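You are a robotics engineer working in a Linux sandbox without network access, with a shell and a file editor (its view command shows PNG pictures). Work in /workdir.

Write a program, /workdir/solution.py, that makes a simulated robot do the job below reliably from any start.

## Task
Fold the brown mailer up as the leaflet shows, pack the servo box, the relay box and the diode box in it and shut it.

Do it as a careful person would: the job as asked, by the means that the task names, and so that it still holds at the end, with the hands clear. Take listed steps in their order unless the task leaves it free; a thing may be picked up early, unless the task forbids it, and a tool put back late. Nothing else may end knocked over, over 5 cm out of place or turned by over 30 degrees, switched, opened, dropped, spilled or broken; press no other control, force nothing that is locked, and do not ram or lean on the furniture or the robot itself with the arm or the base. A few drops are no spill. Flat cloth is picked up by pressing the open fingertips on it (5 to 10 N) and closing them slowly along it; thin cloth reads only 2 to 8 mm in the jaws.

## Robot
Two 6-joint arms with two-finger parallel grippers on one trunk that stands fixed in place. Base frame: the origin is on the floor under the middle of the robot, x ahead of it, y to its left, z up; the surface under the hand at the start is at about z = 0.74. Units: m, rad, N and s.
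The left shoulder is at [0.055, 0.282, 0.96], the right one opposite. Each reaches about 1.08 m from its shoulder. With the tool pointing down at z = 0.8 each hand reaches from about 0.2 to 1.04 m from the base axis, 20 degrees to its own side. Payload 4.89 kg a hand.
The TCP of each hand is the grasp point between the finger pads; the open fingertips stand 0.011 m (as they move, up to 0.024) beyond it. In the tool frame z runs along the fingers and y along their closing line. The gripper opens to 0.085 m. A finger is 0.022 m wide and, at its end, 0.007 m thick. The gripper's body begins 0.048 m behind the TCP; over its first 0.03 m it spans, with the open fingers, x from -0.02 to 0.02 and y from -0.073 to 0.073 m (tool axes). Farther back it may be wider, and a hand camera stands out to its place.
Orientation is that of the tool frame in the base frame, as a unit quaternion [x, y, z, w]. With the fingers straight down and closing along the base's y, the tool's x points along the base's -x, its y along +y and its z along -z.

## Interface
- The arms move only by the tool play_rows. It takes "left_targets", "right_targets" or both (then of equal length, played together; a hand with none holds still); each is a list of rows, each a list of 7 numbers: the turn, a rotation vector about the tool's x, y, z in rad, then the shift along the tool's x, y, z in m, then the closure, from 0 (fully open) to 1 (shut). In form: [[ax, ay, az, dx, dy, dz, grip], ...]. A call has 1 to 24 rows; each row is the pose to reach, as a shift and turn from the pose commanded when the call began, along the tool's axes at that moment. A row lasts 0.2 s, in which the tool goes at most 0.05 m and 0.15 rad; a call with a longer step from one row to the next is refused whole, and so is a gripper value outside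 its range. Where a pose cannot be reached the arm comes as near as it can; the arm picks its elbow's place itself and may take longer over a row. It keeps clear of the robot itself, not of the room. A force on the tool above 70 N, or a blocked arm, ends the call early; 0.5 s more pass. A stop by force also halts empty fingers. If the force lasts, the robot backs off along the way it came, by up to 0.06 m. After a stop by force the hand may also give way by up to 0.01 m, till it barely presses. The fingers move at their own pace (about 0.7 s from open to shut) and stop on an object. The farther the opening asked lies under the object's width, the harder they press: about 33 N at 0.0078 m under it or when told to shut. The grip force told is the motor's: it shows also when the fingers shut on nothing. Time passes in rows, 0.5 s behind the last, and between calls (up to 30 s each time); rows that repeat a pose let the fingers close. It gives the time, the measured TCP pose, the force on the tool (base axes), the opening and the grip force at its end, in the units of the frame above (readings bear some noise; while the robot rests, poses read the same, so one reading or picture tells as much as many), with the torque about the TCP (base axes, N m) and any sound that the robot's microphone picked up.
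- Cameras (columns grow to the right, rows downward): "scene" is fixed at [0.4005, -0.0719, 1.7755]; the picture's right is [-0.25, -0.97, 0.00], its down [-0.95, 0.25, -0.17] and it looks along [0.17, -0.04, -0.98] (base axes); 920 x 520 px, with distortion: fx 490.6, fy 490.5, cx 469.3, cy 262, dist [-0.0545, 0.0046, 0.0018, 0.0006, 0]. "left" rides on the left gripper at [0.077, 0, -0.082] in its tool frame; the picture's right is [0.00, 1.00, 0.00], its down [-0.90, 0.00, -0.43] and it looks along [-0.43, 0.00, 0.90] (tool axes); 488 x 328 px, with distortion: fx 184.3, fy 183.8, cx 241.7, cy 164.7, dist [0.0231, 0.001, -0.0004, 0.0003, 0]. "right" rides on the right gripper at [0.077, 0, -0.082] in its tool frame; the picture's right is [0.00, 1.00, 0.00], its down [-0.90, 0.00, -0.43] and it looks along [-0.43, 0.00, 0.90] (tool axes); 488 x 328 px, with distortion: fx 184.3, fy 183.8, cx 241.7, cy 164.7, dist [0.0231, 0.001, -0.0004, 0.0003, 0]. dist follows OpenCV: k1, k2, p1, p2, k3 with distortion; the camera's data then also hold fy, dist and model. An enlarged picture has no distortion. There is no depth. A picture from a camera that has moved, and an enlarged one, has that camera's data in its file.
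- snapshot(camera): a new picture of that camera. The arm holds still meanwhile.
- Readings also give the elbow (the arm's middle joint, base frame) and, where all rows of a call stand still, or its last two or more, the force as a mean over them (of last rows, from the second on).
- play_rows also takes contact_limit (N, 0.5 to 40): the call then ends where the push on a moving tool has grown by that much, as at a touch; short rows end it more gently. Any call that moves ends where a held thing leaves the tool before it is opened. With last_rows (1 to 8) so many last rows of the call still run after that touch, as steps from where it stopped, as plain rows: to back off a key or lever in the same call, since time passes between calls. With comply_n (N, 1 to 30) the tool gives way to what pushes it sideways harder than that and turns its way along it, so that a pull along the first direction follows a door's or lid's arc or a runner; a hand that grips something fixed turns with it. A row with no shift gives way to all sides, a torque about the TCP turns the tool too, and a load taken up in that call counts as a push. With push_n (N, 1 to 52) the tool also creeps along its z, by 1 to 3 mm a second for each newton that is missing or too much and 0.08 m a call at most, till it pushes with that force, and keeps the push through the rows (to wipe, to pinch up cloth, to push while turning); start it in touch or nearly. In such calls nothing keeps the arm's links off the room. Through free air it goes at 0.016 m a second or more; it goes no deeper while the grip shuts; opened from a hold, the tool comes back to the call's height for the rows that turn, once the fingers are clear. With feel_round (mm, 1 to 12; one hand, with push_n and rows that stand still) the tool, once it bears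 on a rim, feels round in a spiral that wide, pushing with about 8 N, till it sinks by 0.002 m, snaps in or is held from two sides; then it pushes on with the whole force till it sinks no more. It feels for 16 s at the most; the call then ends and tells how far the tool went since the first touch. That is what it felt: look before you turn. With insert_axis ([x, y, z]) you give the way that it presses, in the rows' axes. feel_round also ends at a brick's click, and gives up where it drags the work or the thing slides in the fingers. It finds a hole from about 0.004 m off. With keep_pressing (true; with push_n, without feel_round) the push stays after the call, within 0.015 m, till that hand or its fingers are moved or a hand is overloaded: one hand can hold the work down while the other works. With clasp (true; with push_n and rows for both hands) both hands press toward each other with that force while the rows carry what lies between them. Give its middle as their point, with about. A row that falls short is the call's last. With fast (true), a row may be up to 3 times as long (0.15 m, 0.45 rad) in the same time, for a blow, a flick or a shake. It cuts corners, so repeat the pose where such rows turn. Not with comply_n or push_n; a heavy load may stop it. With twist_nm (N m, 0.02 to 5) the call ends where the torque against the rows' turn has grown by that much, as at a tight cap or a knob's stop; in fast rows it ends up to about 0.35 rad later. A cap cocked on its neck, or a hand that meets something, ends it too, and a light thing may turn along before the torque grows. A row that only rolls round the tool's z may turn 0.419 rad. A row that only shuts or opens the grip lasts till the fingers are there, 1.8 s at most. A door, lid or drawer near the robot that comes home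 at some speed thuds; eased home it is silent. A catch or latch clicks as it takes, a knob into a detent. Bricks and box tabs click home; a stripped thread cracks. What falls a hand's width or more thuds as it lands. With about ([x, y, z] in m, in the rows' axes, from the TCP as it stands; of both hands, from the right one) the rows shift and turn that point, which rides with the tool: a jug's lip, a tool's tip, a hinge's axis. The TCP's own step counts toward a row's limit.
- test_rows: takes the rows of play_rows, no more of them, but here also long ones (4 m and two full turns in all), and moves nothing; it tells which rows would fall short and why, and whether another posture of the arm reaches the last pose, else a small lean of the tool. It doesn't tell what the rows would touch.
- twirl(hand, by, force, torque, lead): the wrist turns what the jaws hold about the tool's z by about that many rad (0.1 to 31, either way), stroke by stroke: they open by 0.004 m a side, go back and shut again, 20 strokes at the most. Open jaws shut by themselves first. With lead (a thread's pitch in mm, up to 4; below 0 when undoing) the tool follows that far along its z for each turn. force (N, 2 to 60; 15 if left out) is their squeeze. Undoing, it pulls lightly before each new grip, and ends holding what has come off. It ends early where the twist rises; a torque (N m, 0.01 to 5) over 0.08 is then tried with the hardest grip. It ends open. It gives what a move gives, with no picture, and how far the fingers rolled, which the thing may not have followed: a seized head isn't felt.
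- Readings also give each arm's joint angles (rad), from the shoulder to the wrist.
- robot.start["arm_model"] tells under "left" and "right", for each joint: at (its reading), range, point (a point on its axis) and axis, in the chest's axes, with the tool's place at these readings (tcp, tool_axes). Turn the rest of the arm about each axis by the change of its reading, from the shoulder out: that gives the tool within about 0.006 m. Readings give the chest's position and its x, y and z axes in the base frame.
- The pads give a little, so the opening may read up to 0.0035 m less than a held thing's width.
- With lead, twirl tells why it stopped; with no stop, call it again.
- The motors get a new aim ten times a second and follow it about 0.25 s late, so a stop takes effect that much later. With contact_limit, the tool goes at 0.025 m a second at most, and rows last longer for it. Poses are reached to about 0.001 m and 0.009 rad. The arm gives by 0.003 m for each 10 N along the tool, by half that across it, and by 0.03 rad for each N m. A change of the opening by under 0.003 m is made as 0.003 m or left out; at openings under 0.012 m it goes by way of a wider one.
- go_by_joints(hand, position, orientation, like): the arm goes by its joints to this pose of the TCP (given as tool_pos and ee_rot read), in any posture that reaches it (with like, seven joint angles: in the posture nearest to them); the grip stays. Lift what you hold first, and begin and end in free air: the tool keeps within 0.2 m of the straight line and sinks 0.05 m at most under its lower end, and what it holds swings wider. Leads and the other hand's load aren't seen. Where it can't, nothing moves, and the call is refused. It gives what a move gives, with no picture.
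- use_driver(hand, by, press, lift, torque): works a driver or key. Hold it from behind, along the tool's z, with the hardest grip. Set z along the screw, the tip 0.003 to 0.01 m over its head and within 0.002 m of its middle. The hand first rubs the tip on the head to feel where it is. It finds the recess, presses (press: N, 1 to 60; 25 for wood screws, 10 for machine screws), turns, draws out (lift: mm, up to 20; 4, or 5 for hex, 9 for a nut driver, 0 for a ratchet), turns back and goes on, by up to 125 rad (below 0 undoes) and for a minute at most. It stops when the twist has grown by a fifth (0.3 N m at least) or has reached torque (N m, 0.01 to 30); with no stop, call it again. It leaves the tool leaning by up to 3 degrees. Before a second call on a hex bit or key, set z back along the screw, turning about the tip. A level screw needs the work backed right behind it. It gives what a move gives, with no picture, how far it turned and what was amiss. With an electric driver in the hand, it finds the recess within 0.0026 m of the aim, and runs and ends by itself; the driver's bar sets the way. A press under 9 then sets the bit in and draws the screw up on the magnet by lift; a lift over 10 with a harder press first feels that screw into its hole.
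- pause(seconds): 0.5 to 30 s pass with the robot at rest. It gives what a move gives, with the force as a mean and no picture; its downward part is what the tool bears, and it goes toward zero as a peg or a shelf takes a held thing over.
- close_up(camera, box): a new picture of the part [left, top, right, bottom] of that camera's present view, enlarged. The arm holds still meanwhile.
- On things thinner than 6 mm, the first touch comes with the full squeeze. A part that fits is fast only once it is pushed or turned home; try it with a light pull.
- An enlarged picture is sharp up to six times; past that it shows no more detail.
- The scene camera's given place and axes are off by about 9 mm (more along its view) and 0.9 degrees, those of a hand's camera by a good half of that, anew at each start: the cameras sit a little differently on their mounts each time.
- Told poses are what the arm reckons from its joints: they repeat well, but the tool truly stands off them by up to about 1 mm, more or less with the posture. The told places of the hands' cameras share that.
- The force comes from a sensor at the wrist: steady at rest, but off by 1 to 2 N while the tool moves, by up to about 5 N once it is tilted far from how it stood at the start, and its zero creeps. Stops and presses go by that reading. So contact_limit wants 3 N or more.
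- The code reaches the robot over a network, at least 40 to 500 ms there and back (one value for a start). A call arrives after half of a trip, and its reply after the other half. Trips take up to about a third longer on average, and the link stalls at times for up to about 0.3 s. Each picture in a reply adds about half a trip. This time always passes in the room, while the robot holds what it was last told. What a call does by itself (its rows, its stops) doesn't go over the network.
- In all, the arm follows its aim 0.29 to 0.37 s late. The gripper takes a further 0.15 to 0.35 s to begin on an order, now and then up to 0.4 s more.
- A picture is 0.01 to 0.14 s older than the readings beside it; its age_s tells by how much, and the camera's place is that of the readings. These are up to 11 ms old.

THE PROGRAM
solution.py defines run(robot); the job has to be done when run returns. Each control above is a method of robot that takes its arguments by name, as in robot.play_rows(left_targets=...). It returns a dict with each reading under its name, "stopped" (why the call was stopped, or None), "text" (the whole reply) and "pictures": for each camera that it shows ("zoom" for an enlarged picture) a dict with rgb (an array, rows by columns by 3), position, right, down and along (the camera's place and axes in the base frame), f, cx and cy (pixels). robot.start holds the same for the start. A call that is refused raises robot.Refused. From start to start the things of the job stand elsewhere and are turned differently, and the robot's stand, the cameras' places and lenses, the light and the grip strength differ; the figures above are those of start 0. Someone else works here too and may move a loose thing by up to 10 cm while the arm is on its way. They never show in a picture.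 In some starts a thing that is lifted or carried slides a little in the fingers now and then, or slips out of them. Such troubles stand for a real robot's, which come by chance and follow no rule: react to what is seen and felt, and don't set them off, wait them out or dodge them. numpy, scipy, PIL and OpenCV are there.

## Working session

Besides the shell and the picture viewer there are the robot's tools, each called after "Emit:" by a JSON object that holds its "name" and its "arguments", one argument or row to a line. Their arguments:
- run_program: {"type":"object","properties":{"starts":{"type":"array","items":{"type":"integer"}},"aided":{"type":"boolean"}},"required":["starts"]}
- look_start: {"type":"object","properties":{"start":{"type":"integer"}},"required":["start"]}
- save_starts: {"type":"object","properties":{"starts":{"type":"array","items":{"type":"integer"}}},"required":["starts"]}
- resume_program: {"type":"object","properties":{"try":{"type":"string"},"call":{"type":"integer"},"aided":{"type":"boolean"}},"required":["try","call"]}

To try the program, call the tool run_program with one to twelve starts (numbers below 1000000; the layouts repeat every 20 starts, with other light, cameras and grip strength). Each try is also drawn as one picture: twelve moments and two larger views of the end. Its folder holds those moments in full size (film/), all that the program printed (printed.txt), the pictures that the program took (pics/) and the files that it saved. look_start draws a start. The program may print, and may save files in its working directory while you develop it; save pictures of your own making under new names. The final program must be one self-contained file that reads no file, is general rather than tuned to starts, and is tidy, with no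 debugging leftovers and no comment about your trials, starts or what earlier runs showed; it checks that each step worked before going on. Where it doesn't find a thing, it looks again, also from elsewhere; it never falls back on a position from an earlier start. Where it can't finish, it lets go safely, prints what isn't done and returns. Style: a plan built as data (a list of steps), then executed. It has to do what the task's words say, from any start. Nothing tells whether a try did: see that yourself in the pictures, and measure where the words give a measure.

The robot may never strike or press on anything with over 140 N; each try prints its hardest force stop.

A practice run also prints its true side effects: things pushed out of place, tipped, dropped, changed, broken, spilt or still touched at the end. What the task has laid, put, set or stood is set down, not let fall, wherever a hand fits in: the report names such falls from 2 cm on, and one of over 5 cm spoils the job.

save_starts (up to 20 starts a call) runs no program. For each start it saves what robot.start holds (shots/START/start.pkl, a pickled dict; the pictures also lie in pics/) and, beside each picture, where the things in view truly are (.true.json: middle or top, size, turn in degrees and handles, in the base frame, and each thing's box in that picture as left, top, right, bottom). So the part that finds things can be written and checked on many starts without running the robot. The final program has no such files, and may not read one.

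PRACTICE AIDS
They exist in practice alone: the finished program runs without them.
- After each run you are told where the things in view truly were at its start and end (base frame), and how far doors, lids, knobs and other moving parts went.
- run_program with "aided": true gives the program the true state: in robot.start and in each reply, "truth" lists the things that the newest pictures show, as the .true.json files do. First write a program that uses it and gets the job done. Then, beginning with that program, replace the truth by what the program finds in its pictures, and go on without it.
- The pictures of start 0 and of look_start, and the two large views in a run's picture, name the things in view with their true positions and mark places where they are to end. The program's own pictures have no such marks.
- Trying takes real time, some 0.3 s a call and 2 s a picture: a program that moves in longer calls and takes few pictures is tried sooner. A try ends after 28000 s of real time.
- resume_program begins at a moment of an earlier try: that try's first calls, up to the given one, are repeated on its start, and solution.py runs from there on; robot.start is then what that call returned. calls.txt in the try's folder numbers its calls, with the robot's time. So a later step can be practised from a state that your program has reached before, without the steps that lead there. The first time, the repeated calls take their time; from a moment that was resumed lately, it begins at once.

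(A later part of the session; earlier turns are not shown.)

Emit:
{"name": "run_program", "arguments": {
  "starts": [0,12,16],
  "aided": true
}}

```text
start 0: the program ran to its end; ended at 243 s after 158 calls; force stops 12, the hardest at 70 N; side effects: none; picture: runs/034_start0/film.png
truly, at the start (base frame, m): brown mailer middle [0.5, 0.003, 0.741], turned 60.0 degrees; servo box middle [0.686, 0.195, 0.75], turned -132.0 degrees; brown mailer inside top [0.496, 0.005, 0.743], turned 60.0 degrees; relay box middle [0.629, -0.172, 0.75], turned -85.0 degrees; diode box middle [0.833, -0.203, 0.75], turned -136.0 degrees; brown mailer right inner wall middle [0.592, 0.16, 0.741], turned to 0.0 degrees (shut 90.0, open 0.0); brown mailer right wall top middle [0.576, 0.132, 0.741], turned to 0.0 degrees (shut 90.0, open 0.0); brown mailer right outer wall middle [0.559, 0.104, 0.741], turned to -0.0 degrees (shut 90.0, open 0.0); brown mailer right back ear middle [0.484, 0.138, 0.741], turned to 0.0 degrees (shut 90.0, open 0.0); brown mailer right lid wing middle [0.407, 0.171, 0.741], turned to 0.0 degrees (shut 90.0, open 0.0); brown mailer right front ear middle [0.625, 0.055, 0.741], turned to -0.0 degrees (shut 90.0, open 0.0); brown mailer back wall middle [0.428, 0.045, 0.741], turned to -0.0 degrees (shut 90.0, open 0.0); mailer leaflet middle [0.902, 0.082, 0.873], turned -80.0 degrees; brown mailer lid middle [0.358, 0.086, 0.741], turned to -0.0 degrees (shut 90.0, open 0.0); brown mailer front wall middle [0.571, -0.039, 0.741], turned to 0.0 degrees (shut 90.0, open 0.0); brown mailer left front ear middle [0.515, -0.132, 0.741], turned to -0.0 degrees (shut 90.0, open 0.0)
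truly, at the end (base frame, m): brown mailer middle [0.43, -0.177, 0.742], turned 21.0 degrees; servo box middle [0.346, -0.424, 0.75], turned -90.0 degrees; brown mailer inside top [0.428, -0.173, 0.743], turned 21.0 degrees; relay box middle [0.453, -0.369, 0.75], turned -90.0 degrees; brown mailer right inner wall middle [0.6, -0.112, 0.742], turned to 0.1 degrees (shut 90.0, open 0.0); brown mailer right back ear middle [0.502, -0.062, 0.742], turned to 0.2 degrees (shut 90.0, open 0.0); brown mailer right wall top middle [0.57, -0.123, 0.742], turned to -0.1 degrees (shut 90.0, open 0.0); brown mailer right outer wall middle [0.54, -0.135, 0.742], turned to 0.0 degrees (shut 90.0, open 0.0); brown mailer right lid wing middle [0.463, 0.012, 0.742], turned to 0.1 degrees (shut 90.0, open 0.0); brown mailer tuck flap middle [0.343, 0.049, 0.742], turned to 0.1 degrees (shut 90.0, open 0.0); brown mailer right front ear middle [0.561, -0.214, 0.742], turned to 0.1 degrees (shut 90.0, open 0.0); brown mailer back wall middle [0.4, -0.099, 0.741], turned to 0.0 degrees (shut 90.0, open 0.0); brown mailer lid middle [0.371, -0.023, 0.742], turned to -0.0 degrees (shut 90.0, open 0.0); brown mailer front wall middle [0.46, -0.254, 0.742], turned to 0.1 degrees (shut 90.0, open 0.0); brown mailer left lid wing middle [0.279, -0.058, 0.742], turned to 0.2 degrees (shut 90.0, open 0.0); brown mailer left back ear middle [0.299, -0.139, 0.742], turned to 0.2 degrees (shut 90.0, open 0.0)
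truly, parts that move: brown mailer right inner wall turns from 90 (shut) to 0 (open) degrees: 0 at the start, 0 to 0.2 on the way, 0.1 at the end; brown mailer right wall top turns from 90 (shut) to 0 (open) degrees: 0 at the start, -0.1 to 0.3 on the way, -0.1 at the end; brown mailer right outer wall turns from 90 (shut) to 0 (open) degrees: -0 at the start, -0 to 0.1 on the way, 0 at the end; brown mailer right back ear turns from 90 (shut) to 0 (open) degrees: 0 at the start, 0 to 0.2 on the way, 0.2 at the end; brown mailer right lid wing turns from 90 (shut) to 0 (open) degrees: 0 at the start, 0 to 0.1 on the way, 0.1 at the end; brown mailer right front ear turns from 90 (shut) to 0 (open) degrees: -0 at the start, -0 to 0.1 on the way, 0.1 at the end; brown mailer back wall turns from 90 (shut) to 0 (open) degrees: -0 at the start, -0 to -0 on the way, 0 at the end; brown mailer lid turns from 90 (shut) to 0 (open) degrees: -0 at the start, -0 to -0 on the way, -0 at the end
 the tool passed its limit at 70 N (the readings are from after the stop); the commanded pose is now the measured one
Could not slide the mailer to the work place: stopped in row 8 (left hand): the force on the tool passed its limit at 70 N (the readings are from after the stop); the commanded pose is now the measured one
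Could not slide the mailer to the work place: stopped in row 5 (left hand): the force on the tool passed its limit at 70 N (the readings are from after the stop); the commanded pose is now the measured one
Could not slide the mailer to the work place: stopped in row 5 (left hand): the force on the tool passed its limit at 70 N (the readings are from after the stop); the commanded pose is now the measured one
Could not slide the mailer to the work place: stopped in row 5 (left hand): the force on the tool passed its limit at 70 N (the readings are from after the stop); the commanded pose is now the measured one
Could not slide the mailer to the work place: stopped in row 5 (left hand): the force on the tool passed its limit at 70 N (the readings are from after the stop); the commanded pose is now the measured one
Could not slide the mailer to the work place: stopped in row 4 (left hand): the force on the tool passed its limit at 70 N (the readings are from after the stop); the commanded pose is now the measured one
Could not slide the mailer to the work place: stopped in row 5 (left hand): the force on the tool passed its limit at 70 N (the readings are from after the stop); the commanded pose is now the measured one
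Could not slide the mailer to the work place: stopped in row 4 (left hand): the force on the tool passed its limit at 70 N (the readings are from after the stop); the commanded pose is now the measured one
Could not slide the mailer to the work place: stopped in row 4 (left hand): the force on the tool passed its limit at 70 N (the readings are from after the stop); the commanded pose is now the measured one
Could not slide the mailer to the work place: stopped in row 4 (left hand): the force on the tool passed its limit at 70 N (the readings are from after the stop); the commanded pose is now the measured one
Could not slide the mailer to the work place: stopped in row 4 (left hand): the force on the tool passed its limit at 70 N (the readings are from after the stop); the commanded pose is now the measured one
FAILED 5 slide the mailer to the work place call 154
slide the mailer to the work place x12 t 243
(499.7,3.0,59.6)

start 12: the program ran to its end; ended at 84 s after 64 calls; force stops 0; side effects: none; picture: runs/034_start12/film.png
truly, at the start (base frame, m): brown mailer middle [0.661, -0.079, 0.741], turned 45.0 degrees; servo box middle [0.858, 0.205, 0.75], turned -126.0 degrees; brown mailer inside top [0.658, -0.076, 0.743], turned 45.0 degrees; relay box middle [0.579, -0.308, 0.75], turned -28.0 degrees; diode box middle [0.87, -0.124, 0.75], turned -80.0 degrees; brown mailer left inner wall middle [0.532, -0.207, 0.741], turned to 0.0 degrees (shut 90.0, open 0.0); brown mailer left front ear middle [0.641, -0.214, 0.741], turned to -0.0 degrees (shut 90.0, open 0.0); brown mailer left wall top middle [0.554, -0.184, 0.741], turned to 0.0 degrees (shut 90.0, open 0.0); brown mailer left outer wall middle [0.577, -0.162, 0.741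], turned to -0.0 degrees (shut 90.0, open 0.0); brown mailer tuck flap middle [0.491, 0.093, 0.741], turned to -0.0 degrees (shut 90.0, open 0.0); brown mailer right lid wing middle [0.616, 0.107, 0.741], turned to 0.0 degrees (shut 90.0, open 0.0); brown mailer lid middle [0.546, 0.038, 0.741], turned to -0.0 degrees (shut 90.0, open 0.0); brown mailer right back ear middle [0.681, 0.055, 0.741], turned to 0.0 degrees (shut 90.0, open 0.0); brown mailer back wall middle [0.603, -0.02, 0.741], turned to -0.0 degrees (shut 90.0, open 0.0); brown mailer left lid wing middle [0.475, -0.03, 0.741], turned to 0.0 degrees (shut 90.0, open 0.0); brown mailer left back ear middle [0.527, -0.097, 0.741], turned to 0.0 degrees (shut 90.0, open 0.0)
truly, at the end (base frame, m): brown mailer middle [0.661, -0.079, 0.741], turned 45.0 degrees; servo box middle [0.858, 0.205, 0.75], turned -126.0 degrees; brown mailer inside top [0.658, -0.076, 0.743], turned 45.0 degrees; relay box middle [0.525, -0.385, 0.75], turned -90.0 degrees; diode box middle [0.411, -0.36, 0.75], turned -90.0 degrees; brown mailer right inner wall middle [0.791, 0.048, 0.741], turned to 0.0 degrees (shut 90.0, open 0.0); brown mailer right wall top middle [0.768, 0.026, 0.741], turned to 0.0 degrees (shut 90.0, open 0.0); brown mailer right outer wall middle [0.745, 0.003, 0.741], turned to -0.0 degrees (shut 90.0, open 0.0); brown mailer right back ear middle [0.681, 0.055, 0.741], turned to 0.0 degrees (shut 90.0, open 0.0); brown mailer right front ear middle [0.796, -0.061, 0.741], turned to -0.0 degrees (shut 90.0, open 0.0); brown mailer right lid wing middle [0.616, 0.107, 0.741], turned to 0.0 degrees (shut 90.0, open 0.0); brown mailer back wall middle [0.603, -0.02, 0.741], turned to -0.0 degrees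 (shut 90.0, open 0.0); mailer leaflet middle [1.074, 0.029, 0.873], turned -94.0 degrees; brown mailer lid middle [0.546, 0.038, 0.741], turned to -0.0 degrees (shut 90.0, open 0.0); brown mailer front wall middle [0.719, -0.138, 0.741], turned to 0.0 degrees (shut 90.0, open 0.0); brown mailer tuck flap middle [0.491, 0.093, 0.741], turned to -0.0 degrees (shut 90.0, open 0.0)
truly, parts that move: brown mailer left inner wall turns from 90 (shut) to 0 (open) degrees: 0 at the start, 0 to 0 on the way, 0 at the end; brown mailer left front ear turns from 90 (shut) to 0 (open) degrees: -0 at the start, -0 to -0 on the way, -0 at the end; brown mailer left wall top turns from 90 (shut) to 0 (open) degrees: 0 at the start, 0 to 0 on the way, 0 at the end; brown mailer left outer wall turns from 90 (shut) to 0 (open) degrees: -0 at the start, -0 to -0 on the way, -0 at the end; brown mailer tuck flap turns from 90 (shut) to 0 (open) degrees: -0 at the start, -0 to -0 on the way, -0 at the end; brown mailer right lid wing turns from 90 (shut) to 0 (open) degrees: 0 at the start, 0 to 0 on the way, 0 at the end; brown mailer lid turns from 90 (shut) to 0 (open) degrees: -0 at the start, -0 to -0 on the way, -0 at the end; brown mailer right back ear turns from 90 (shut) to 0 (open) degrees: 0 at the start, 0 to 0 on the way, 0 at the end
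Could not set the servo box aside: the right arm fell 99 mm short
Could not set the servo box aside: the right arm fell 103 mm short
Could not set the servo box aside: the right arm fell 107 mm short
Could not set the servo box aside: the right arm fell 109 mm short
Could not set the servo box aside: the right arm fell 112 mm short
FAILED 3 set the servo box aside call 60
set the servo box aside x5 t 84
(661.1,-79.2,44.6)

start 16: the program ran to its end; ended at 130 s after 105 calls; force stops 0; side effects: servo box was let fall 3 cm into its place; picture: runs/034_start16/film.png
truly, at the start (base frame, m): brown mailer middle [0.403, -0.027, 0.741], turned -130.0 degrees; servo box middle [0.584, 0.199, 0.75], turned -93.0 degrees; brown mailer inside top [0.406, -0.029, 0.743], turned -130.0 degrees; relay box middle [0.402, -0.273, 0.75], turned 152.0 degrees; diode box middle [0.574, -0.308, 0.75], turned 114.0 degrees; brown mailer left inner wall middle [0.519, 0.114, 0.741], turned to 0.0 degrees (shut 90.0, open 0.0); brown mailer left wall top middle [0.498, 0.089, 0.741], turned to 0.0 degrees (shut 90.0, open 0.0); brown mailer left outer wall middle [0.478, 0.064, 0.741], turned to -0.0 degrees (shut 90.0, open 0.0); brown mailer left back ear middle [0.535, 0.005, 0.741], turned to 0.0 degrees (shut 90.0, open 0.0); brown mailer left front ear middle [0.409, 0.109, 0.741], turned to -0.0 degrees (shut 90.0, open 0.0); brown mailer right lid wing middle [0.468, -0.207, 0.741], turned to 0.0 degrees (shut 90.0, open 0.0); brown mailer left lid wing middle [0.593, -0.056, 0.741], turned to 0.0 degrees (shut 90.0, open 0.0); brown mailer tuck flap middle [0.59, -0.181, 0.741], turned to -0.0 degrees (shut 90.0, open 0.0); brown mailer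 back wall middle [0.467, -0.079, 0.741], turned to -0.0 degrees (shut 90.0, open 0.0); brown mailer lid middle [0.53, -0.131, 0.741], turned to -0.0 degrees (shut 90.0, open 0.0); mailer leaflet middle [0.839, -0.036, 0.873], turned -69.0 degrees
truly, at the end (base frame, m): brown mailer middle [0.403, -0.027, 0.741], turned -130.0 degrees; servo box middle [0.329, -0.399, 0.75], turned -89.0 degrees; brown mailer inside top [0.406, -0.029, 0.743], turned -130.0 degrees; relay box middle [0.391, -0.448, 0.75], turned 90.0 degrees; diode box middle [0.391, -0.56, 0.75], turned 90.0 degrees; brown mailer right inner wall middle [0.288, -0.167, 0.741], turned to 0.0 degrees (shut 90.0, open 0.0); brown mailer right lid wing middle [0.468, -0.207, 0.741], turned to 0.0 degrees (shut 90.0, open 0.0); brown mailer right back ear middle [0.397, -0.162, 0.741], turned to 0.0 degrees (shut 90.0, open 0.0); brown mailer right wall top middle [0.308, -0.142, 0.741], turned to 0.0 degrees (shut 90.0, open 0.0); brown mailer right outer wall middle [0.328, -0.117, 0.741], turned to -0.0 degrees (shut 90.0, open 0.0); brown mailer lid middle [0.53, -0.131, 0.741], turned to -0.0 degrees (shut 90.0, open 0.0); brown mailer right front ear middle [0.271, -0.058, 0.741], turned to -0.0 degrees (shut 90.0, open 0.0); brown mailer tuck flap middle [0.59, -0.181, 0.741], turned to -0.0 degrees (shut 90.0, open 0.0); brown mailer back wall middle [0.467, -0.079, 0.741], turned to -0.0 degrees (shut 90.0, open 0.0)
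truly, parts that move: brown mailer left inner wall turns from 90 (shut) to 0 (open) degrees: 0 at the start, 0 to 0 on the way, 0 at the end; brown mailer left wall top turns from 90 (shut) to 0 (open) degrees: 0 at the start, 0 to 0 on the way, 0 at the end; brown mailer left outer wall turns from 90 (shut) to 0 (open) degrees: -0 at the start, -0 to -0 on the way, -0 at the end; brown mailer left back ear turns from 90 (shut) to 0 (open) degrees: 0 at the start, 0 to 0 on the way, 0 at the end; brown mailer left front ear turns from 90 (shut) to 0 (open) degrees: -0 at the start, -0 to -0 on the way, -0 at the end; brown mailer right lid wing turns from 90 (shut) to 0 (open) degrees: 0 at the start, 0 to 0 on the way, 0 at the end; brown mailer left lid wing turns from 90 (shut) to 0 (open) degrees: 0 at the start, 0 to 0 on the way, 0 at the end; brown mailer tuck flap turns from 90 (shut) to 0 (open) degrees: -0 at the start, -0 to -0 on the way, -0 at the end
Could not set the servo box aside: the right arm fell 107 mm short
Could not set the servo box aside: the fingers missed the servo box
Could not set the servo box aside: the fingers missed the servo box
Could not set the servo box aside: the fingers missed the servo box
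Could not set the servo box aside: the fingers missed the servo box
FAILED 3 set the servo box aside call 101
set the servo box aside x5 t 130
(403.2,-26.6,-129.5)
```

```bash
cd /workdir; ls runs/034_start0 | head; head -90 runs/034_start0/log.txt | cut -c1-230
```

```text
calls.txt
data.pkl
film
film.png
log.txt
pics
printed.txt
solution.py
STEP 0 call 0 t 0 find the mailer and the boxes
 TRY 1
  LOOK 4 blank (499.7,3.0,59.6)   | err -1.2,1.4,0.4
  work place [450.   0.]
STEP 1 call 4 t 2 set the relay box aside
 TRY 1
      5 6 l* [387.9 359.4 299.2] w85.1 F[0.2 0.1 0.2] r [-312.7  -66.6  298.7] w85.1 F[ 0.3  0.1 -0.1] 
      6 8 r* [ -87.2 -200.1  129.5] w85.1 F[-0.5  0.1  0.3] l [388.5 359.8 298.9] w85.1 F[-0.5 -0.2  0. ] 
  BOX 7 relay box True [ 623.3 -174.5   95.5] (36, 62, 21) 0.96 err [-5.7 -2.5  0.5] tilt 0
      8 10 r* [ -92.9 -197.9   46. ] w85.1 F[0.5 0.1 0.7] l [388.4 359.7 298.9] w85.1 F[-0.3 -0.2  0.1] 
  BOX 9 relay box True [ 624.7 -173.5   95. ] (36, 62, 21) 0.95 err [-4.3 -1.5  0. ] tilt 0
      10 12 r* [ -90.6 -198.1   34.6] w66.2 F[-0.   0.1  0.7] l [388.4 359.7 298.9] w85.1 F[-0.4 -0.3  0.3] 
      11 13 r* [ -90.7 -198.    13.9] w65.9 F[ 0.2 -0.2  0.5] l [388.4 359.7 298.9] w85.1 F[-0.3 -0.1  0.2] 
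      12 16 r* [ -90.7 -198.     8.5] w35.5 F[-0.2 -0.3  0.6] l [388.4 359.7 298.9] w85.1 F[-0.2 -0.   0.1] 
      13 19 r* [-348.2 -142.6   18.2] w35.5 F[ 0.3 -0.2  0. ] l [388.4 359.4 298.8] w85.1 F[-0.   0.1  0.2] 
      14 20 r* [-347.8 -142.4    8.5] w35.5 F[-0.2 -0.1  0.6] l [388.4 359.7 298.9] w85.1 F[-0.2  0.1  0.1] ["stopped in row 1 (right hand): the force on the tool changed by as much as was asked; the commanded pose now lies on the
   STOP 14 stopped in row 1 (right hand): the force on the tool changed by as much as was asked; the commanded pose now lies on the row's line, as far along as the tool got
      15 22 r* [-347.8 -143.2    9.3] w43.7 F[-0.3  0.1  0.8] l [388.4 359.7 298.9] w85.1 F[-0.4  0.   0.1] 
      16 24 r* [-348.  -142.3  129.3] w85.1 F[-0.1 -0.  -0.5] l [388.3 359.7 298.9] w85.1 F[-0.1  0.   0.2] 
  BOX 17 relay box True [ 447.4 -370.3   90.5] (36, 62, 21) 0.95 err [-5.6 -1.3  0.5] tilt 0
STEP 2 call 17 t 24 set the diode box aside
 TRY 1
      18 25 l* [388.2 360.4 298.7] w85.1 F[-0.2 -0.3 -0.1] r [-347.8 -142.5  129.3] w85.1 F[-0.1 -0.3 -0.1] 
      19 28 r* [ -18.6 -389.8  129.9] w85.1 F[-0.2 -0.1  0.1] l [388.3 360.5 298.7] w85.1 F[-0.5  0.1  0.1] 
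  BOX 20 diode box True [ 828.4 -200.    44.5] (36, 62, 21) 0.88 err [-4.6  3.   0.5] tilt 0
      21 30 r* [ -12.6 -387.7   46.6] w85.1 F[ 0.4 -0.2  1.1] l [388.2 360.4 298.7] w85.1 F[-0.3 -0.2  0. ] 
  BOX 22 diode box True [ 829.9 -200.2   44.5] (36, 62, 21) 0.90 err [-3.1  2.8  0.5] tilt 0
      23 32 r* [ -10.9 -389.4   34.1] w65.9 F[-0.2 -0.   0.8] l [388.2 360.4 298.7] w85.1 F[-0.4 -0.   0.2] 
      24 34 r* [ -11.  -389.4   12.7] w65.9 F[ 0.3 -0.2  0.6] l [388.2 360.4 298.7] w85.1 F[-0.4 -0.   0.1] 
      25 36 r* [ -11.2 -389.4    7. ] w35.2 F[-0.  -0.1  0.5] l [388.2 360.4 298.7] w85.1 F[-0.5 -0.1  0. ] 
      26 41 r* [-455.5 -195.6   17.1] w35.2 F[ 0.   0.  -0.1] l [388.2 360.1 298.7] w85.1 F[ 0.3 -0.3  0.4] 
      27 42 r* [-455.4 -195.6    7.3] w35.2 F[-0.3 -0.3  0.5] l [388.2 360.4 298.7] w85.1 F[-0.2 -0.1  0.3] ["stopped in row 1 (right hand): the force on the tool changed by as much as was asked; the commanded pose now lies on the
   STOP 27 stopped in row 1 (right hand): the force on the tool changed by as much as was asked; the commanded pose now lies on the row's line, as far along as the tool got
      28 44 r* [-455.4 -195.6    8.3] w43.3 F[-0.4 -0.2  0.2] l [388.2 360.4 298.7] w85.1 F[0.2 0.1 0.2] 
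      29 46 r* [-455.7 -194.8  129.6] w85.1 F[ 0.3  0.1 -0.2] l [388.2 360.4 298.7] w85.1 F[-0.2  0.1  0. ] 
  BOX 30 diode box True [ 440. -489.   90.] (36, 62, 21) 0.93 err [-5. -1.  0.] tilt 0
STEP 3 call 30 t 46 set the servo box aside
 TRY 1
      31 48 l* [387.4 360.3 298.8] w85.1 F[-0.1 -0.3  0.3] r [-455.7 -194.8  129.6] w85.1 F[ 0.4  0.1 -0.1] 
      32 52 r* [258.9 -62.6 131.8] w85.1 F[-0.1 -0.4  0.1] l [387.5 360.3 298.8] w85.1 F[ 0.  -0.1 -0.1] 
  BOX 33 servo box True [681.5 197.   47. ] (36, 62, 21) 0.92 err [-4.5  2.  -1. ] tilt 0
      34 53 r* [258.2 -62.1  45.7] w85.1 F[-0.1 -0.2  0.3] l [387.3 360.2 298.9] w85.1 F[-0.  -0.1  0.3] 
  BOX 35 servo box True [683.2 196.9  47. ] (36, 62, 21) 0.93 err [-2.8  1.9 -1. ] tilt 0
      36 55 r* [258.9 -64.8  34.2] w66.2 F[-0.1  0.   0.2] l [387.4 360.3 298.8] w85.1 F[-0.2 -0.5 -0.1] 
      37 57 r* [258.8 -64.6  13.3] w66.2 F[-0.   0.7  0.6] l [387.5 360.2 298.8] w85.1 F[-0.  -0.1 -0.1] 
      38 59 r* [258.8 -64.6   8. ] w35.2 F[-0.5  0.2  0.6] l [387.4 360.3 298.8] w85.1 F[-0.2 -0.1  0.2] 
      39 65 r* [-389.5  -78.3   37.5] w35.2 F[ 0.5 -0.1  0. ] l [387.3 360.  298.8] w85.1 F[-0.3 -0.1 -0.2] 
      40 67 r* [-448.5  -79.2   15.8] w35.2 F[ 0.  -0.1  0.2] l [387.3 360.1 298.9] w85.1 F[-0.5 -0.2 -0.1] 
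      41 68 r* [-448.2  -80.1    7.9] w35.2 F[ 0.2 -0.5  0.8] l [387.5 360.2 298.8] w85.1 F[-0.3 -0.2 -0.1] ["stopped in row 1 (right hand): the force on the tool changed by as much as was asked; the commanded pose now lies on the
   STOP 41 stopped in row 1 (right hand): the force on the tool changed by as much as was asked; the commanded pose now lies on the row's line, as far along as the tool got
      42 70 r* [-448.2  -80.     8.9] w43.3 F[ 0.3 -0.2  0.3] l [387.4 360.3 298.8] w85.1 F[-0.3 -0.3 -0.3] 
      43 72 r* [-447.8  -79.1  129.1] w84.7 F[-0.3  0.2 -0.6] l [387.4 360.3 298.8] w85.1 F[-0.3 -0.1 -0.2] 
  BOX 44 servo box True [ 341.4 -425.5   90. ] (36, 62, 21) 0.94 err [-4.6 -1.5  0. ] tilt 0
STEP 4 call 44 t 72 find the mailer again
 TRY 1
      45 74 l* [206.7 233.  298.9] w85.1 F[-0.3 -0.1 -0.2] r* [-314.   -67.5  299.7] w84.7 F[-0.6 -0.3 -0.7] 
STEP 5 call 48 t 74 slide the mailer to the work place
 TRY 1
      49 78 l* [ 98.2 164.8  11.3] w0.0 F[ 0.4 -0.   0. ] r* [  1.2 -84.1  12.1] w0.0 F[0.4 0.3 0.6] 
      50 80 l* [100.3 164.5   3.7] w0.0 F[ 0.4 -0.2  0. ] r* [ -0.  -84.7   3.6] w0.0 F[1.1 0.4 1.9] 
      51 81 l* [100.2 164.5   3.1] w0.0 F[-0.   1.   6.6] r* [ -0.1 -84.8   3.1] w0.0 F[-0.5  0.8  6.5] 
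      52 85 l* [145.8 -18.4   4.1] w1.1 F[ 0.4  0.  -0.1] r* [-114.8  -78.9    4.4] w0.0 F[ 0.5 -0.2  0. ] ['stopped in row 15 (left hand): the force on the tool passed its limit at 70 N (the readings are from after the stop); the
   STOP 52 stopped in row 15 (left hand): the force on the tool passed its limit at 70 N (the readings are from after the stop); the commanded pose is now the measured one
      53 86 l* [145.7 -18.2   4.3] w15.9 F[-0.1  0.   2.1] r [-114.2  -78.8    3.7] w0.0 F[ 0.3 -0.1  0.4] 
      54 88 l* [146.5 -17.7 129.1] w15.9 F[ 0.6  0.1 -0.9] r [-114.2  -78.8    3.8] w0.0 F[ 0.3 -0.1  0.2] 
      55 89 r* [-113.8  -79.1    4.7] w14.8 F[1.3 0.4 3.2] l [146.4 -17.7 129.2] w15.9 F[ 0.5  0.2 -0.9] 
      56 90 r* [-113.8  -78.4  129.1] w14.8 F[ 0.2  0.  -1.3] l [146.3 -17.8 129.3] w15.9 F[ 0.1  0.2 -0.7] 
 TRY 2
      57 93 l* [ 99.7 165.6  11.3] w0.0 F[ 0.5  0.3 -0.3] r* [ -0.9 -85.   10.7] w0.0 F[ 0.5 -0.3  0.1] 
      58 94 l* [100.1 164.6   2.5] w0.0 F[ 0.4  0.3 -0.6] r* [  0.1 -85.1   3.4] w0.0 F[-0.1  1.3  4. ] 
      59 96 l* [100.1 164.8   0.7] w0.0 F[0.4 0.3 0.5] r* [  0.1 -85.1   3.3] w0.0 F[0.1 0.6 5.7] 
      60 97 l* [100.  164.8   0.6] w0.0 F[-0.2  1.4  7.9] r* [  0.1 -85.1   3.3] w0.0 F[0.  0.6 5.5] 
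      61 99 l* [134.4  93.9   0.7] w0.0 F[-1.6  1.6  3.3] r* [-54.8 -95.1   3.6] w0.0 F[-0.9  1.   2.8] ['stopped in row 8 (left hand): the force on the tool passed its limit at 70 N (the readings are from after the stop); the com
   STOP 61 stopped in row 8 (left hand): the force on the tool passed its limit at 70 N (the readings are from after the stop); the commanded pose is now the measured one
      62 102 l* [134.3  93.8   0.9] w15.2 F[0.2 0.3 2.8] r [-53.9 -95.    3.5] w0.0 F[0.2 0.2 0.3] 
      63 103 l* [134.5  93.8 128.7] w14.8 F[ 0.4  0.3 -0.8] r [-53.9 -94.8   3.6] w0.0 F[ 0.   0.6 -0.3] 
      64 105 r* [-53.6 -94.8   4.9] w14.8 F[0.9 0.8 3.4] l [134.3  93.6 128.9] w14.8 F[ 0.4  0.3 -1. ] 
      65 106 r* [-54.2 -94.9 129.7] w14.8 F[ 0.3 -0.4 -0.5] l [134.3  93.7 128.9] w14.8 F[ 0.4  0.3 -1. ] 
 TRY 3
      66 108 l* [ 99.9 164.6  10.9] w0.0 F[ 0.5  0.1 -0.5] r* [  0.1 -85.   11. ] w0.0 F[0.7 0.  0.3] 
      67 109 l* [ 99.9 164.7   3.3] w0.0 F[ 0.6  0.4 -0.1] r* [ -0.  -84.8   3.3] w0.0 F[-0.1  0.8  3.1] 
      68 111 l* [ 99.8 164.9   0.5] w0.0 F[ 0.4 -0.   0. ] r* [ -0.  -84.8   3.1] w0.0 F[-0.4  0.9  5.9] 
      69 112 l* [ 99.8 164.9   0.4] w0.0 F[-0.1  1.1  5.1] r* [ -0.  -84.8   3.1] w0.0 F[-0.5  0.9  5.7] 
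      70 113 l* [110.6 145.5   1.1] w0.4 F[ 0.5  0.5 -0.4] r* [-15.9 -89.3   4. ] w0.0 F[0.2 0.1 0.4] ['stopped in row 5 (left hand): the force on the tool passed its limit at 70 N (the readings are from after the stop); the comma
   STOP 70 stopped in row 5 (left hand): the force on the tool passed its limit at 70 N (the readings are from after the stop); the commanded pose is now the measured one
      71 115 l* [110.8 145.4   0.6] w15.5 F[-0.1  0.8  3.2] r [-15.5 -88.9   3.8] w0.0 F[ 0.4 -0.5  0.7] 
      72 116 l* [111.1 145.6 128.3] w14.8 F[ 0.2  0.  -1.1] r [-15.8 -88.8   3.9] w0.0 F[ 0.3 -0.7 -0.1] 
      73 118 r* [-15.  -89.1   4.8] w14.8 F[0.8 0.  3.6] l [111.  145.3 128.6] w14.8 F[ 0.   0.1 -1.2] 
      74 119 r* [-15.7 -89.  129. ] w14.8 F[-0.1 -0.1 -0.2] l [111.  145.4 128.6] w14.8 F[ 0.3  0.3 -0.9] 
 TRY 4
```

```bash
cd /workdir; grep -A14 "STEP 3" runs/034_start12/log.txt | cut -c1-330;  grep -A42 "STEP 3" runs/034_start16/log.txt | cut -c1-330
```

```text
STEP 3 call 30 t 45 set the servo box aside
 TRY 1
      31 46 l* [228.8 627.7 298.8] w85.2 F[-0.1 -0.6 -0.2] r [-364.   -21.8  129.9] w84.8 F[ 0.7  0.3 -0.6] 
      32 50 r* [245.4  47.7 129.4] w84.8 F[-0.9 -0.4  0.1] l [228.8 628.  298.8] w85.2 F[-0.3 -0.5  0. ] ['right hand out of reach, approached as far as the arm can: row 14 (row 14: joint 3 at its end (1 is at the shoulder); short by 0.01 m and 0.0 rad)']
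      33 51 l* [228.9 627.9 298.8] w85.2 F[ 0.  -0.4 -0.2] r [245.4  47.5 129.7] w84.8 F[-0.6 -0.1 -0.1] 
      34 52 l* [228.7 627.9 318.3] w85.2 F[-0.4 -0.7 -0.1] r [245.2  47.4 129.7] w84.8 F[-0.3 -0.4  0. ] 
      35 54 r* [245.3  47.3 129.7] w84.8 F[-0.4 -0.1  0. ] l [228.7 627.9 318.3] w85.2 F[-0.2 -0.5 -0.1] 
      36 55 r* [243.4  48.2 149.3] w84.8 F[ 0.4  0.2 -0.3] l [228.8 627.9 318.3] w85.2 F[ 0.1 -0.3 -0.1] 
 TRY 2
      37 56 l* [229.4 628.9 299.3] w85.2 F[ 0.1 -0.1  0.1] r [243.4  48.2 149.3] w84.8 F[ 0.5  0.4 -0.3] 
      38 57 r* [243.3  48.3 149.3] w84.8 F[ 0.6  0.4 -0.1] l [229.4 628.9 299.3] w85.2 F[-0.1 -0.1  0.1] ['right hand out of reach, approached as far as the arm can: row 1 (row 1: joint 3 at its end (1 is at the shoulder); short by 0.036 m and 0.035 rad)']
      39 58 l* [229.4 628.9 299.3] w85.2 F[-0.1 -0.2  0.1] r [243.3  48.3 149.3] w84.8 F[ 0.2  0.2 -0.3] 
      40 59 l* [229.1 628.8 319.1] w85.2 F[-0.1 -0.2  0.1] r [243.3  48.3 149.3] w84.8 F[ 0.4  0.  -0.5] 
      41 60 r* [243.3  48.3 149.4] w84.8 F[ 0.7  0.3 -0.4] l [229.1 628.8 319.3] w85.2 F[-0.3 -0.6 -0.2] 
      42 61 r* [242.2  48.3 160.1] w84.8 F[ 0.4  0.  -0.3] l [229.1 628.8 319.4] w85.2 F[-0.1 -0.3 -0.1] ['right hand out of reach, approached as far as the arm can: row 1 (row 1: joint 3 at its end (1 is at the shoulder); short by 0.009 m and 0.0 rad)']
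STEP 3 call 30 t 40 set the servo box aside
 TRY 1
      31 41 l* [-405.9 -353.7  298.8] w85.2 F[0.5 0.5 0.5] r [423.3 337.1 129.4] w85.2 F[0.  0.  0.2] 
      32 45 r* [-281.7    3.2  134. ] w85.2 F[0.  0.4 0.4] l [-406.1 -353.7  298.6] w85.2 F[0.1 0.5 0.1] 
  BOX 33 servo box True [576.6 201.7  88. ] (36, 62, 21) 0.91 err [-7.4  2.7  1. ] tilt 0
      34 46 r* [-286.9    1.1   47.2] w85.2 F[-0.1  0.6  0.3] l [-406.  -353.4  298.7] w85.2 F[-0.2  0.7  0.1] 
  BOX 35 servo box True [578.1 201.8  88. ] (36, 62, 21) 0.91 err [-5.9  2.8  1. ] tilt 0
      36 48 r* [-287.5    1.9   34. ] w66.4 F[0.4 0.3 0.5] l [-406.1 -353.5  298.7] w85.2 F[0.4 0.5 0. ] 
      37 50 r* [-287.2    1.8   12.9] w66.4 F[-0.   0.5  0.2] l [-406.1 -353.5  298.7] w85.2 F[0.4 0.5 0.2] 
      38 52 r* [-287.2    1.8    7.4] w35.6 F[0.  0.4 0.5] l [-406.1 -353.5  298.7] w85.2 F[0.5 0.7 0.1] 
      39 57 r* [328.  184.8  36.4] w35.6 F[-0.4  0.3 -0.2] l [-406.  -353.4  298.7] w85.2 F[0.6 0.6 0.1] 
      40 58 r* [338.6 188.5  36.5] w35.6 F[-0.3  0.2 -0.1] l [-406.  -353.6  298.7] w85.2 F[0.1 0.7 0.4] ["right hand out of reach, approached as far as the arm can: row 1 (row 1: the arm would meet the robot's body; short by 0.018 m and 0.0 rad)"]
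      41 59 l* [-406.1 -353.5  298.7] w85.2 F[ 0.3  0.8 -0.1] r [338.5 188.6  36.5] w35.6 F[-0.1  0.1  0. ] 
      42 60 l* [-406.5 -353.5  319.2] w85.2 F[0.3 0.3 0. ] r [338.5 188.6  36.5] w35.6 F[-0.1  0.2 -0.1] 
      43 62 r* [338.4 188.6  38.6] w50.8 F[0.  0.3 0. ] l [-406.2 -353.3  318.9] w85.2 F[-0.1  0.6  0.1] 
      44 63 r* [339.1 188.1 132.7] w50.8 F[-0.   1.  -0.2] l [-406.2 -353.3  318.9] w85.2 F[0.2 0.2 0. ] 
 TRY 2
      45 64 l* [-406.3 -353.3  298.4] w85.2 F[0.2 0.2 0.6] r [339.1 188.3 132.8] w50.8 F[ 0.1  0.6 -0.3] 
      46 66 r* [338.3 188.8 131.2] w85.2 F[-0.3  0.3  0.5] l [-406.2 -353.3  298.5] w85.2 F[0.4 0.6 0.5] 
  BOX 47 servo box True [ 322.3 -396.7   90.5] (36, 62, 21) 0.94 err [-6.7  2.3 -0.5] tilt 0
      48 67 r* [337.6 186.1  48.2] w85.2 F[0.3 0.6 0.1] l [-406.3 -353.1  298.5] w85.2 F[-0.2  0.2  0.2] 
  BOX 49 servo box False [ 322.3 -396.7   90.5] (36, 62, 21) 0.94 err [-6.7  2.3 -0.5] tilt 0
      50 69 r* [337.2 185.2 278.5] w85.2 F[-0.1  0.2  0.4] l [-406.3 -353.3  298.5] w85.2 F[ 0.3 -0.   0.5] 
      53 72 r* [339.5 183.8  48.6] w65.6 F[0.1 0.1 0.4] l [-406.3 -353.3  298.5] w85.2 F[0.6 0.1 0.6] ["right hand out of reach, approached as far as the arm can: row 12 (row 12: the arm would meet the robot's body; short by 0.014 m and 0.0 rad)"]
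      54 73 r* [339.5 183.7  48.1] w65.6 F[0.2 0.3 0.1] l [-406.2 -353.3  298.5] w85.2 F[0.  0.4 0. ] ["right hand out of reach, approached as far as the arm can: row 1 (row 1: the arm would meet the robot's body; short by 0.021 m and 0.0 rad)"]
      55 75 r* [339.5 183.7  42.1] w27.6 F[0.2 0.3 0.2] l [-406.2 -353.3  298.5] w85.2 F[0.2 0.2 0.3] 
      56 76 l* [-406.2 -353.3  298.5] w85.2 F[-0.1  0.4  0.3] r [339.5 183.7  42.1] w27.6 F[0.3 0.5 0.3] 
      57 77 l* [-406.2 -353.1  318.3] w85.2 F[0.1 0.3 0.3] r [339.5 183.7  42. ] w27.6 F[0.3 0.4 0.2] 
      58 78 r* [339.5 183.7  43.6] w42.8 F[0.1 0.3 0.1] l [-406.3 -353.2  318.3] w85.2 F[-0.3  0.2  0.1] 
      59 80 r* [339.9 184.1 166.2] w42.8 F[ 0.1 -0.2  0.4] l [-406.2 -353.3  318.3] w85.2 F[0.1 0.3 0.6] 
 TRY 3
      60 81 l* [-407.2 -353.9  298.6] w85.2 F[0.2 0.3 0.4] r [339.8 184.3 166.6] w42.8 F[0.  0.3 0.3] 
      61 82 r* [339.5 185.  131.4] w85.2 F[-0.2  0.4  0.6] l [-407.2 -353.8  298.6] w85.2 F[0.1 0.3 0.5] 
  BOX 62 servo box True [ 322.1 -396.9   90.5] (36, 62, 21) 0.93 err [-6.9  2.1 -0.5] tilt 0
      63 83 r* [337.  186.5  51.6] w85.2 F[-0.2  0.4  0.5] l [-406.8 -354.   298.5] w85.2 F[ 0.2  0.4 -0.1] ["right hand out of reach, approached as far as the arm can: row 2 (row 2: the arm would meet the robot's body; short by 0.005 m and 0.0 rad)"]
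  BOX 64 servo box True [ 323.1 -397.1   90. ] (36, 62, 21) 0.75 err [-5.9  1.9 -1. ] tilt 0
      65 85 r* [337.  186.   45.1] w66.4 F[-0.1  0.3  0.3] l [-406.9 -354.3  298.7] w85.2 F[0.3 0.1 0.4] ["right hand out of reach, approached as far as the arm can: row 1 (row 1: the arm would meet the robot's body; short by 0.011 m and 0.017 rad)"]
      66 86 r* [337.  186.   45.1] w66.4 F[-0.3  0.1  0.3] l [-406.9 -354.3  298.7] w85.2 F[0.1 0.1 0.3] ["right hand out of reach, approached as far as the arm can: row 1 (row 1: the arm would meet the robot's body; short by 0.021 m and 0.0 rad)"]
      67 88 r* [336.9 186.   38.9] w28.4 F[-0.1  0.2  0.1] l [-406.9 -354.3  298.7] w85.2 F[0.1 0.2 0.7] 
      68 88 l* [-406.9 -354.3  298.7] w85.2 F[-0.   0.5 -0.1] r [336.9 186.   38.9] w28.4 F[-0.3  0.3  0.1] 
      69 89 l* [-406.6 -354.1  318.6] w85.2 F[0.5 0.  0.2] r [336.9 186.   38.9] w28.4 F[-0.1  0.1  0.5] 
      70 91 r* [337.  186.   40.4] w43.2 F[-0.2  0.5  0.3] l [-406.7 -354.2  318.6] w85.2 F[ 0.5  0.  -0.3] 
      71 92 r* [337.4 185.3 162.7] w43.2 F[-0.3  0.1  0.1] l [-406.7 -354.2  318.6] w85.2 F[0.2 0.3 0.3] 
```

View /workdir/runs/034_start0/film.png

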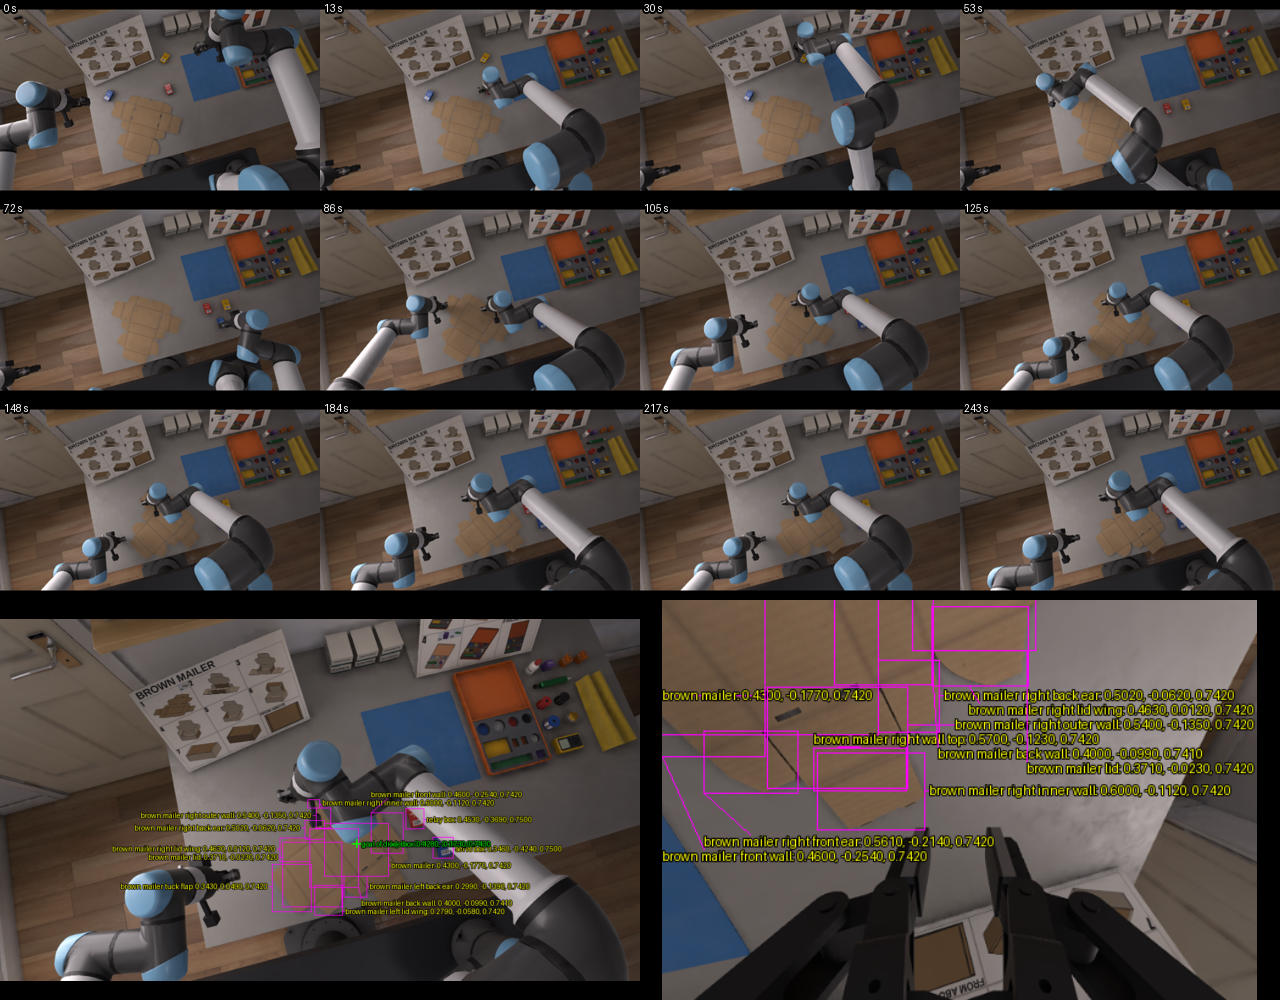

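```bash
cd /workdir; grep -E "want|F \[|LOOK|STOP|note" runs/014_start0/printed.txt | cut -c1-200; grep -B1 -E "STOP" runs/034_start0/log.txt | grep "70 N" | grep -v STOP | cut -c1-120
```

```text
   note 1 ["left joints allow a turn about the tool's z of: [2.793, -3.142]", "right joints allow a turn about the tool's z of: [3.142, -2.793]"]
LOOK start 2 2.2 scene  [499.8   3. ] 59.6 0
   note 3 ["right joints allow a turn about the tool's z of: [2.793, -3.142]"]
   note 4 ["right joints allow a turn about the tool's z of: [2.793, -3.142]"]
   note 5 ["right joints allow a turn about the tool's z of: [3.316, -2.793]"]
   note 6 ["right joints allow a turn about the tool's z of: [3.316, -2.793]"]
   note 7 ["right joints allow a turn about the tool's z of: [3.316, -2.793]"]
   note 8 ["right joints allow a turn about the tool's z of: [2.094, -3.84]"]
   note 9 ["right joints allow a turn about the tool's z of: [2.094, -3.84]"]
   note 10 ["right joints allow a turn about the tool's z of: [3.491, -2.443]"]
   note 11 ["right joints allow a turn about the tool's z of: [3.491, -2.443]"]
   note 12 ["right joints allow a turn about the tool's z of: [3.491, -2.443]"]
   note 13 ["right joints allow a turn about the tool's z of: [1.571, -4.363]"]
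   note 14 ["right joints allow a turn about the tool's z of: [1.571, -4.363]"]
   note 15 ["right joints allow a turn about the tool's z of: [3.665, -2.269]"]
   note 16 ["right joints allow a turn about the tool's z of: [3.665, -2.269]"]
   note 17 ["right joints allow a turn about the tool's z of: [3.665, -2.269]"]
   note 18 ["left joints allow a turn about the tool's z of: [3.316, -2.618]", "right joints allow a turn about the tool's z of: [2.793, -3.142]"]
   note 19 ["left joints allow a turn about the tool's z of: [3.316, -2.618]", "right joints allow a turn about the tool's z of: [2.793, -3.142]"]
   note 20 ["left joints allow a turn about the tool's z of: [3.316, -2.618]", "right joints allow a turn about the tool's z of: [2.793, -3.142]"]
   note 21 ["left joints allow a turn about the tool's z of: [3.142, -2.793]", "right joints allow a turn about the tool's z of: [2.618, -3.316]"]
  F [-4.3  1.   7.5] [ 2.2 -1.3  5.4] {'left': np.float64(-0.2), 'right': np.float64(0.5)}
   note 22 ["left joints allow a turn about the tool's z of: [3.142, -2.793]", "right joints allow a turn about the tool's z of: [2.618, -3.316]"]
  want [470.6 -53.1 740. ] -15.2
LOOK slid 23 53.5 left  [502.4 -26.3] 21.5 0
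   note 24 ["left joints allow a turn about the tool's z of: [3.142, -2.967]", "right joints allow a turn about the tool's z of: [2.793, -3.316]"]
   note 25 ["left joints allow a turn about the tool's z of: [3.142, -2.967]", "right joints allow a turn about the tool's z of: [2.793, -3.316]"]
   note 26 ["left joints allow a turn about the tool's z of: [3.142, -2.967]", "right joints allow a turn about the tool's z of: [2.793, -3.316]"]
   note 27 ["left joints allow a turn about the tool's z of: [3.142, -2.793]", "right joints allow a turn about the tool's z of: [2.618, -3.316]"]
  F [-2.   2.   3.6] [ 3.2 -0.8  6.5] {'left': np.float64(-0.4), 'right': np.float64(0.4)}
   note 28 ["left joints allow a turn about the tool's z of: [3.142, -2.793]", "right joints allow a turn about the tool's z of: [2.618, -3.316]"]
  want [454.  -45.5 740. ] -34.2
LOOK slid 29 64.2 left  [464.9 -41.5] -3.2 0
   note 30 ["left joints allow a turn about the tool's z of: [3.316, -2.618]", "right joints allow a turn about the tool's z of: [2.793, -3.142]"]
   note 31 ["left joints allow a turn about the tool's z of: [3.316, -2.618]", "right joints allow a turn about the tool's z of: [2.793, -3.142]"]
   note 32 ["left joints allow a turn about the tool's z of: [3.316, -2.618]", "right joints allow a turn about the tool's z of: [2.793, -3.142]"]
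   note 33 ["left joints allow a turn about the tool's z of: [3.142, -2.793]", "right joints allow a turn about the tool's z of: [2.793, -3.142]"]
  F [-3.9  0.4  7.6] [ 2.7 -0.1  6.9] {'left': np.float64(-0.3), 'right': np.float64(0.9)}
   note 34 ["left joints allow a turn about the tool's z of: [3.142, -2.793]", "right joints allow a turn about the tool's z of: [2.793, -3.142]"]
  want [445.  -37.8 740. ] -46.6
LOOK slid 35 74.2 left  [453.  -47.3] -26.3 0
   note 36 ["left joints allow a turn about the tool's z of: [3.142, -2.793]", "right joints allow a turn about the tool's z of: [2.793, -3.142]"]
   note 37 ["left joints allow a turn about the tool's z of: [3.142, -2.793]", "right joints allow a turn about the tool's z of: [2.793, -3.142]"]
   note 38 ["left joints allow a turn about the tool's z of: [3.142, -2.793]", "right joints allow a turn about the tool's z of: [2.793, -3.142]"]
   note 39 ["left joints allow a turn about the tool's z of: [3.142, -2.793]", "right joints allow a turn about the tool's z of: [2.793, -3.142]"]
  F [-3.   2.8  8.5] [2.8 0.2 4.7] {'left': np.float64(-0.5), 'right': np.float64(0.3)}
   note 40 ["left joints allow a turn about the tool's z of: [3.142, -2.793]", "right joints allow a turn about the tool's z of: [2.793, -3.142]"]
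  want [430.   0. 740.] -90.0
LOOK slid 41 84.8 left  [429.9 -44.2] -57.9 0
   note 42 ["left joints allow a turn about the tool's z of: [3.316, -2.618]", "right joints allow a turn about the tool's z of: [2.967, -3.142]"]
   note 43 ["left joints allow a turn about the tool's z of: [3.316, -2.618]", "right joints allow a turn about the tool's z of: [2.967, -3.142]"]
   note 44 ["left joints allow a turn about the tool's z of: [3.316, -2.618]", "right joints allow a turn about the tool's z of: [2.967, -3.142]"]
   note 45 ["left joints allow a turn about the tool's z of: [3.316, -2.618]", "right joints allow a turn about the tool's z of: [2.967, -3.142]"]
   note 46 ["left joints allow a turn about the tool's z of: [3.316, -2.793]", "right joints allow a turn about the tool's z of: [2.793, -3.142]"]
  F [-3.5  0.7  6.5] [3.6 0.4 6.3] {'left': np.float64(-0.3), 'right': np.float64(0.2)}
   note 47 ["left joints allow a turn about the tool's z of: [3.316, -2.793]", "right joints allow a turn about the tool's z of: [2.793, -3.142]"]
  want [430.   0. 740.] -90.0
LOOK slid 48 95.9 left  [426.9 -15. ] -79.1 0
      52 85 l* [145.8 -18.4   4.1] w1.1 F[ 0.4  0.  -0.1] r* [-114.8  -78.9    4.4] w0.0 F[ 0.5 -0.2  0. ] ['stopped in 
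      61 99 l* [134.4  93.9   0.7] w0.0 F[-1.6  1.6  3.3] r* [-54.8 -95.1   3.6] w0.0 F[-0.9  1.   2.8] ['stopped in row
      70 113 l* [110.6 145.5   1.1] w0.4 F[ 0.5  0.5 -0.4] r* [-15.9 -89.3   4. ] w0.0 F[0.2 0.1 0.4] ['stopped in row 5
      79 126 l* [112.4 143.2   0.6] w0.0 F[1.5 1.6 2. ] r* [-17.3 -89.2   3.6] w0.0 F[ 0.3 -0.4  0.7] ['stopped in row 5
      87 139 l* [109.2 147.5   1.2] w10.0 F[ 0.4 -0.7  0.8] r* [-14.3 -88.9   3.8] w0.0 F[ 0.5 -0.2 -0.1] ['stopped in r
      96 152 l* [110.4 146.5   0.6] w0.0 F[-1.6  0.9  2.2] r* [-14.6 -88.6   4.3] w0.0 F[ 0.6 -0.7  0.1] ['stopped in ro
      105 165 l* [105.8 154.9   1.1] w1.5 F[ 0.3  0.2 -1.3] r* [ -8.9 -87.2   4.3] w0.0 F[0.6 0.4 0.1] ['stopped in row 
      114 178 l* [110.2 146.5   1. ] w0.0 F[-1.   0.5  1.1] r* [-16.3 -89.4   3.8] w0.0 F[ 0.2 -0.1  0.4] ['stopped in r
      123 191 l* [106.4 153.3   0.7] w9.6 F[1.1 3.1 5.2] r* [ -9.  -87.9   3.6] w0.0 F[-0.7  0.5  1.3] ['stopped in row 
      132 206 l* [106.2 154.6   0.5] w0.0 F[0.9 2.  3. ] r* [ -9.8 -88.4   0.8] w0.0 F[ 0.4 -0.2  0.4] ['stopped in row 
      141 220 l* [107.  152.1   0.7] w0.0 F[ 0.4  0.3 -0.2] r* [-11.1 -87.9   1.2] w0.0 F[ 0.8 -0.1  0.5] ['stopped in r
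      150 232 l* [105.8 152.4   0.9] w9.2 F[-2.5 -0.3  3.2] r* [-10.9 -88.8   0.5] w0.0 F[-0.  -0.1  0. ] ['stopped in r
```

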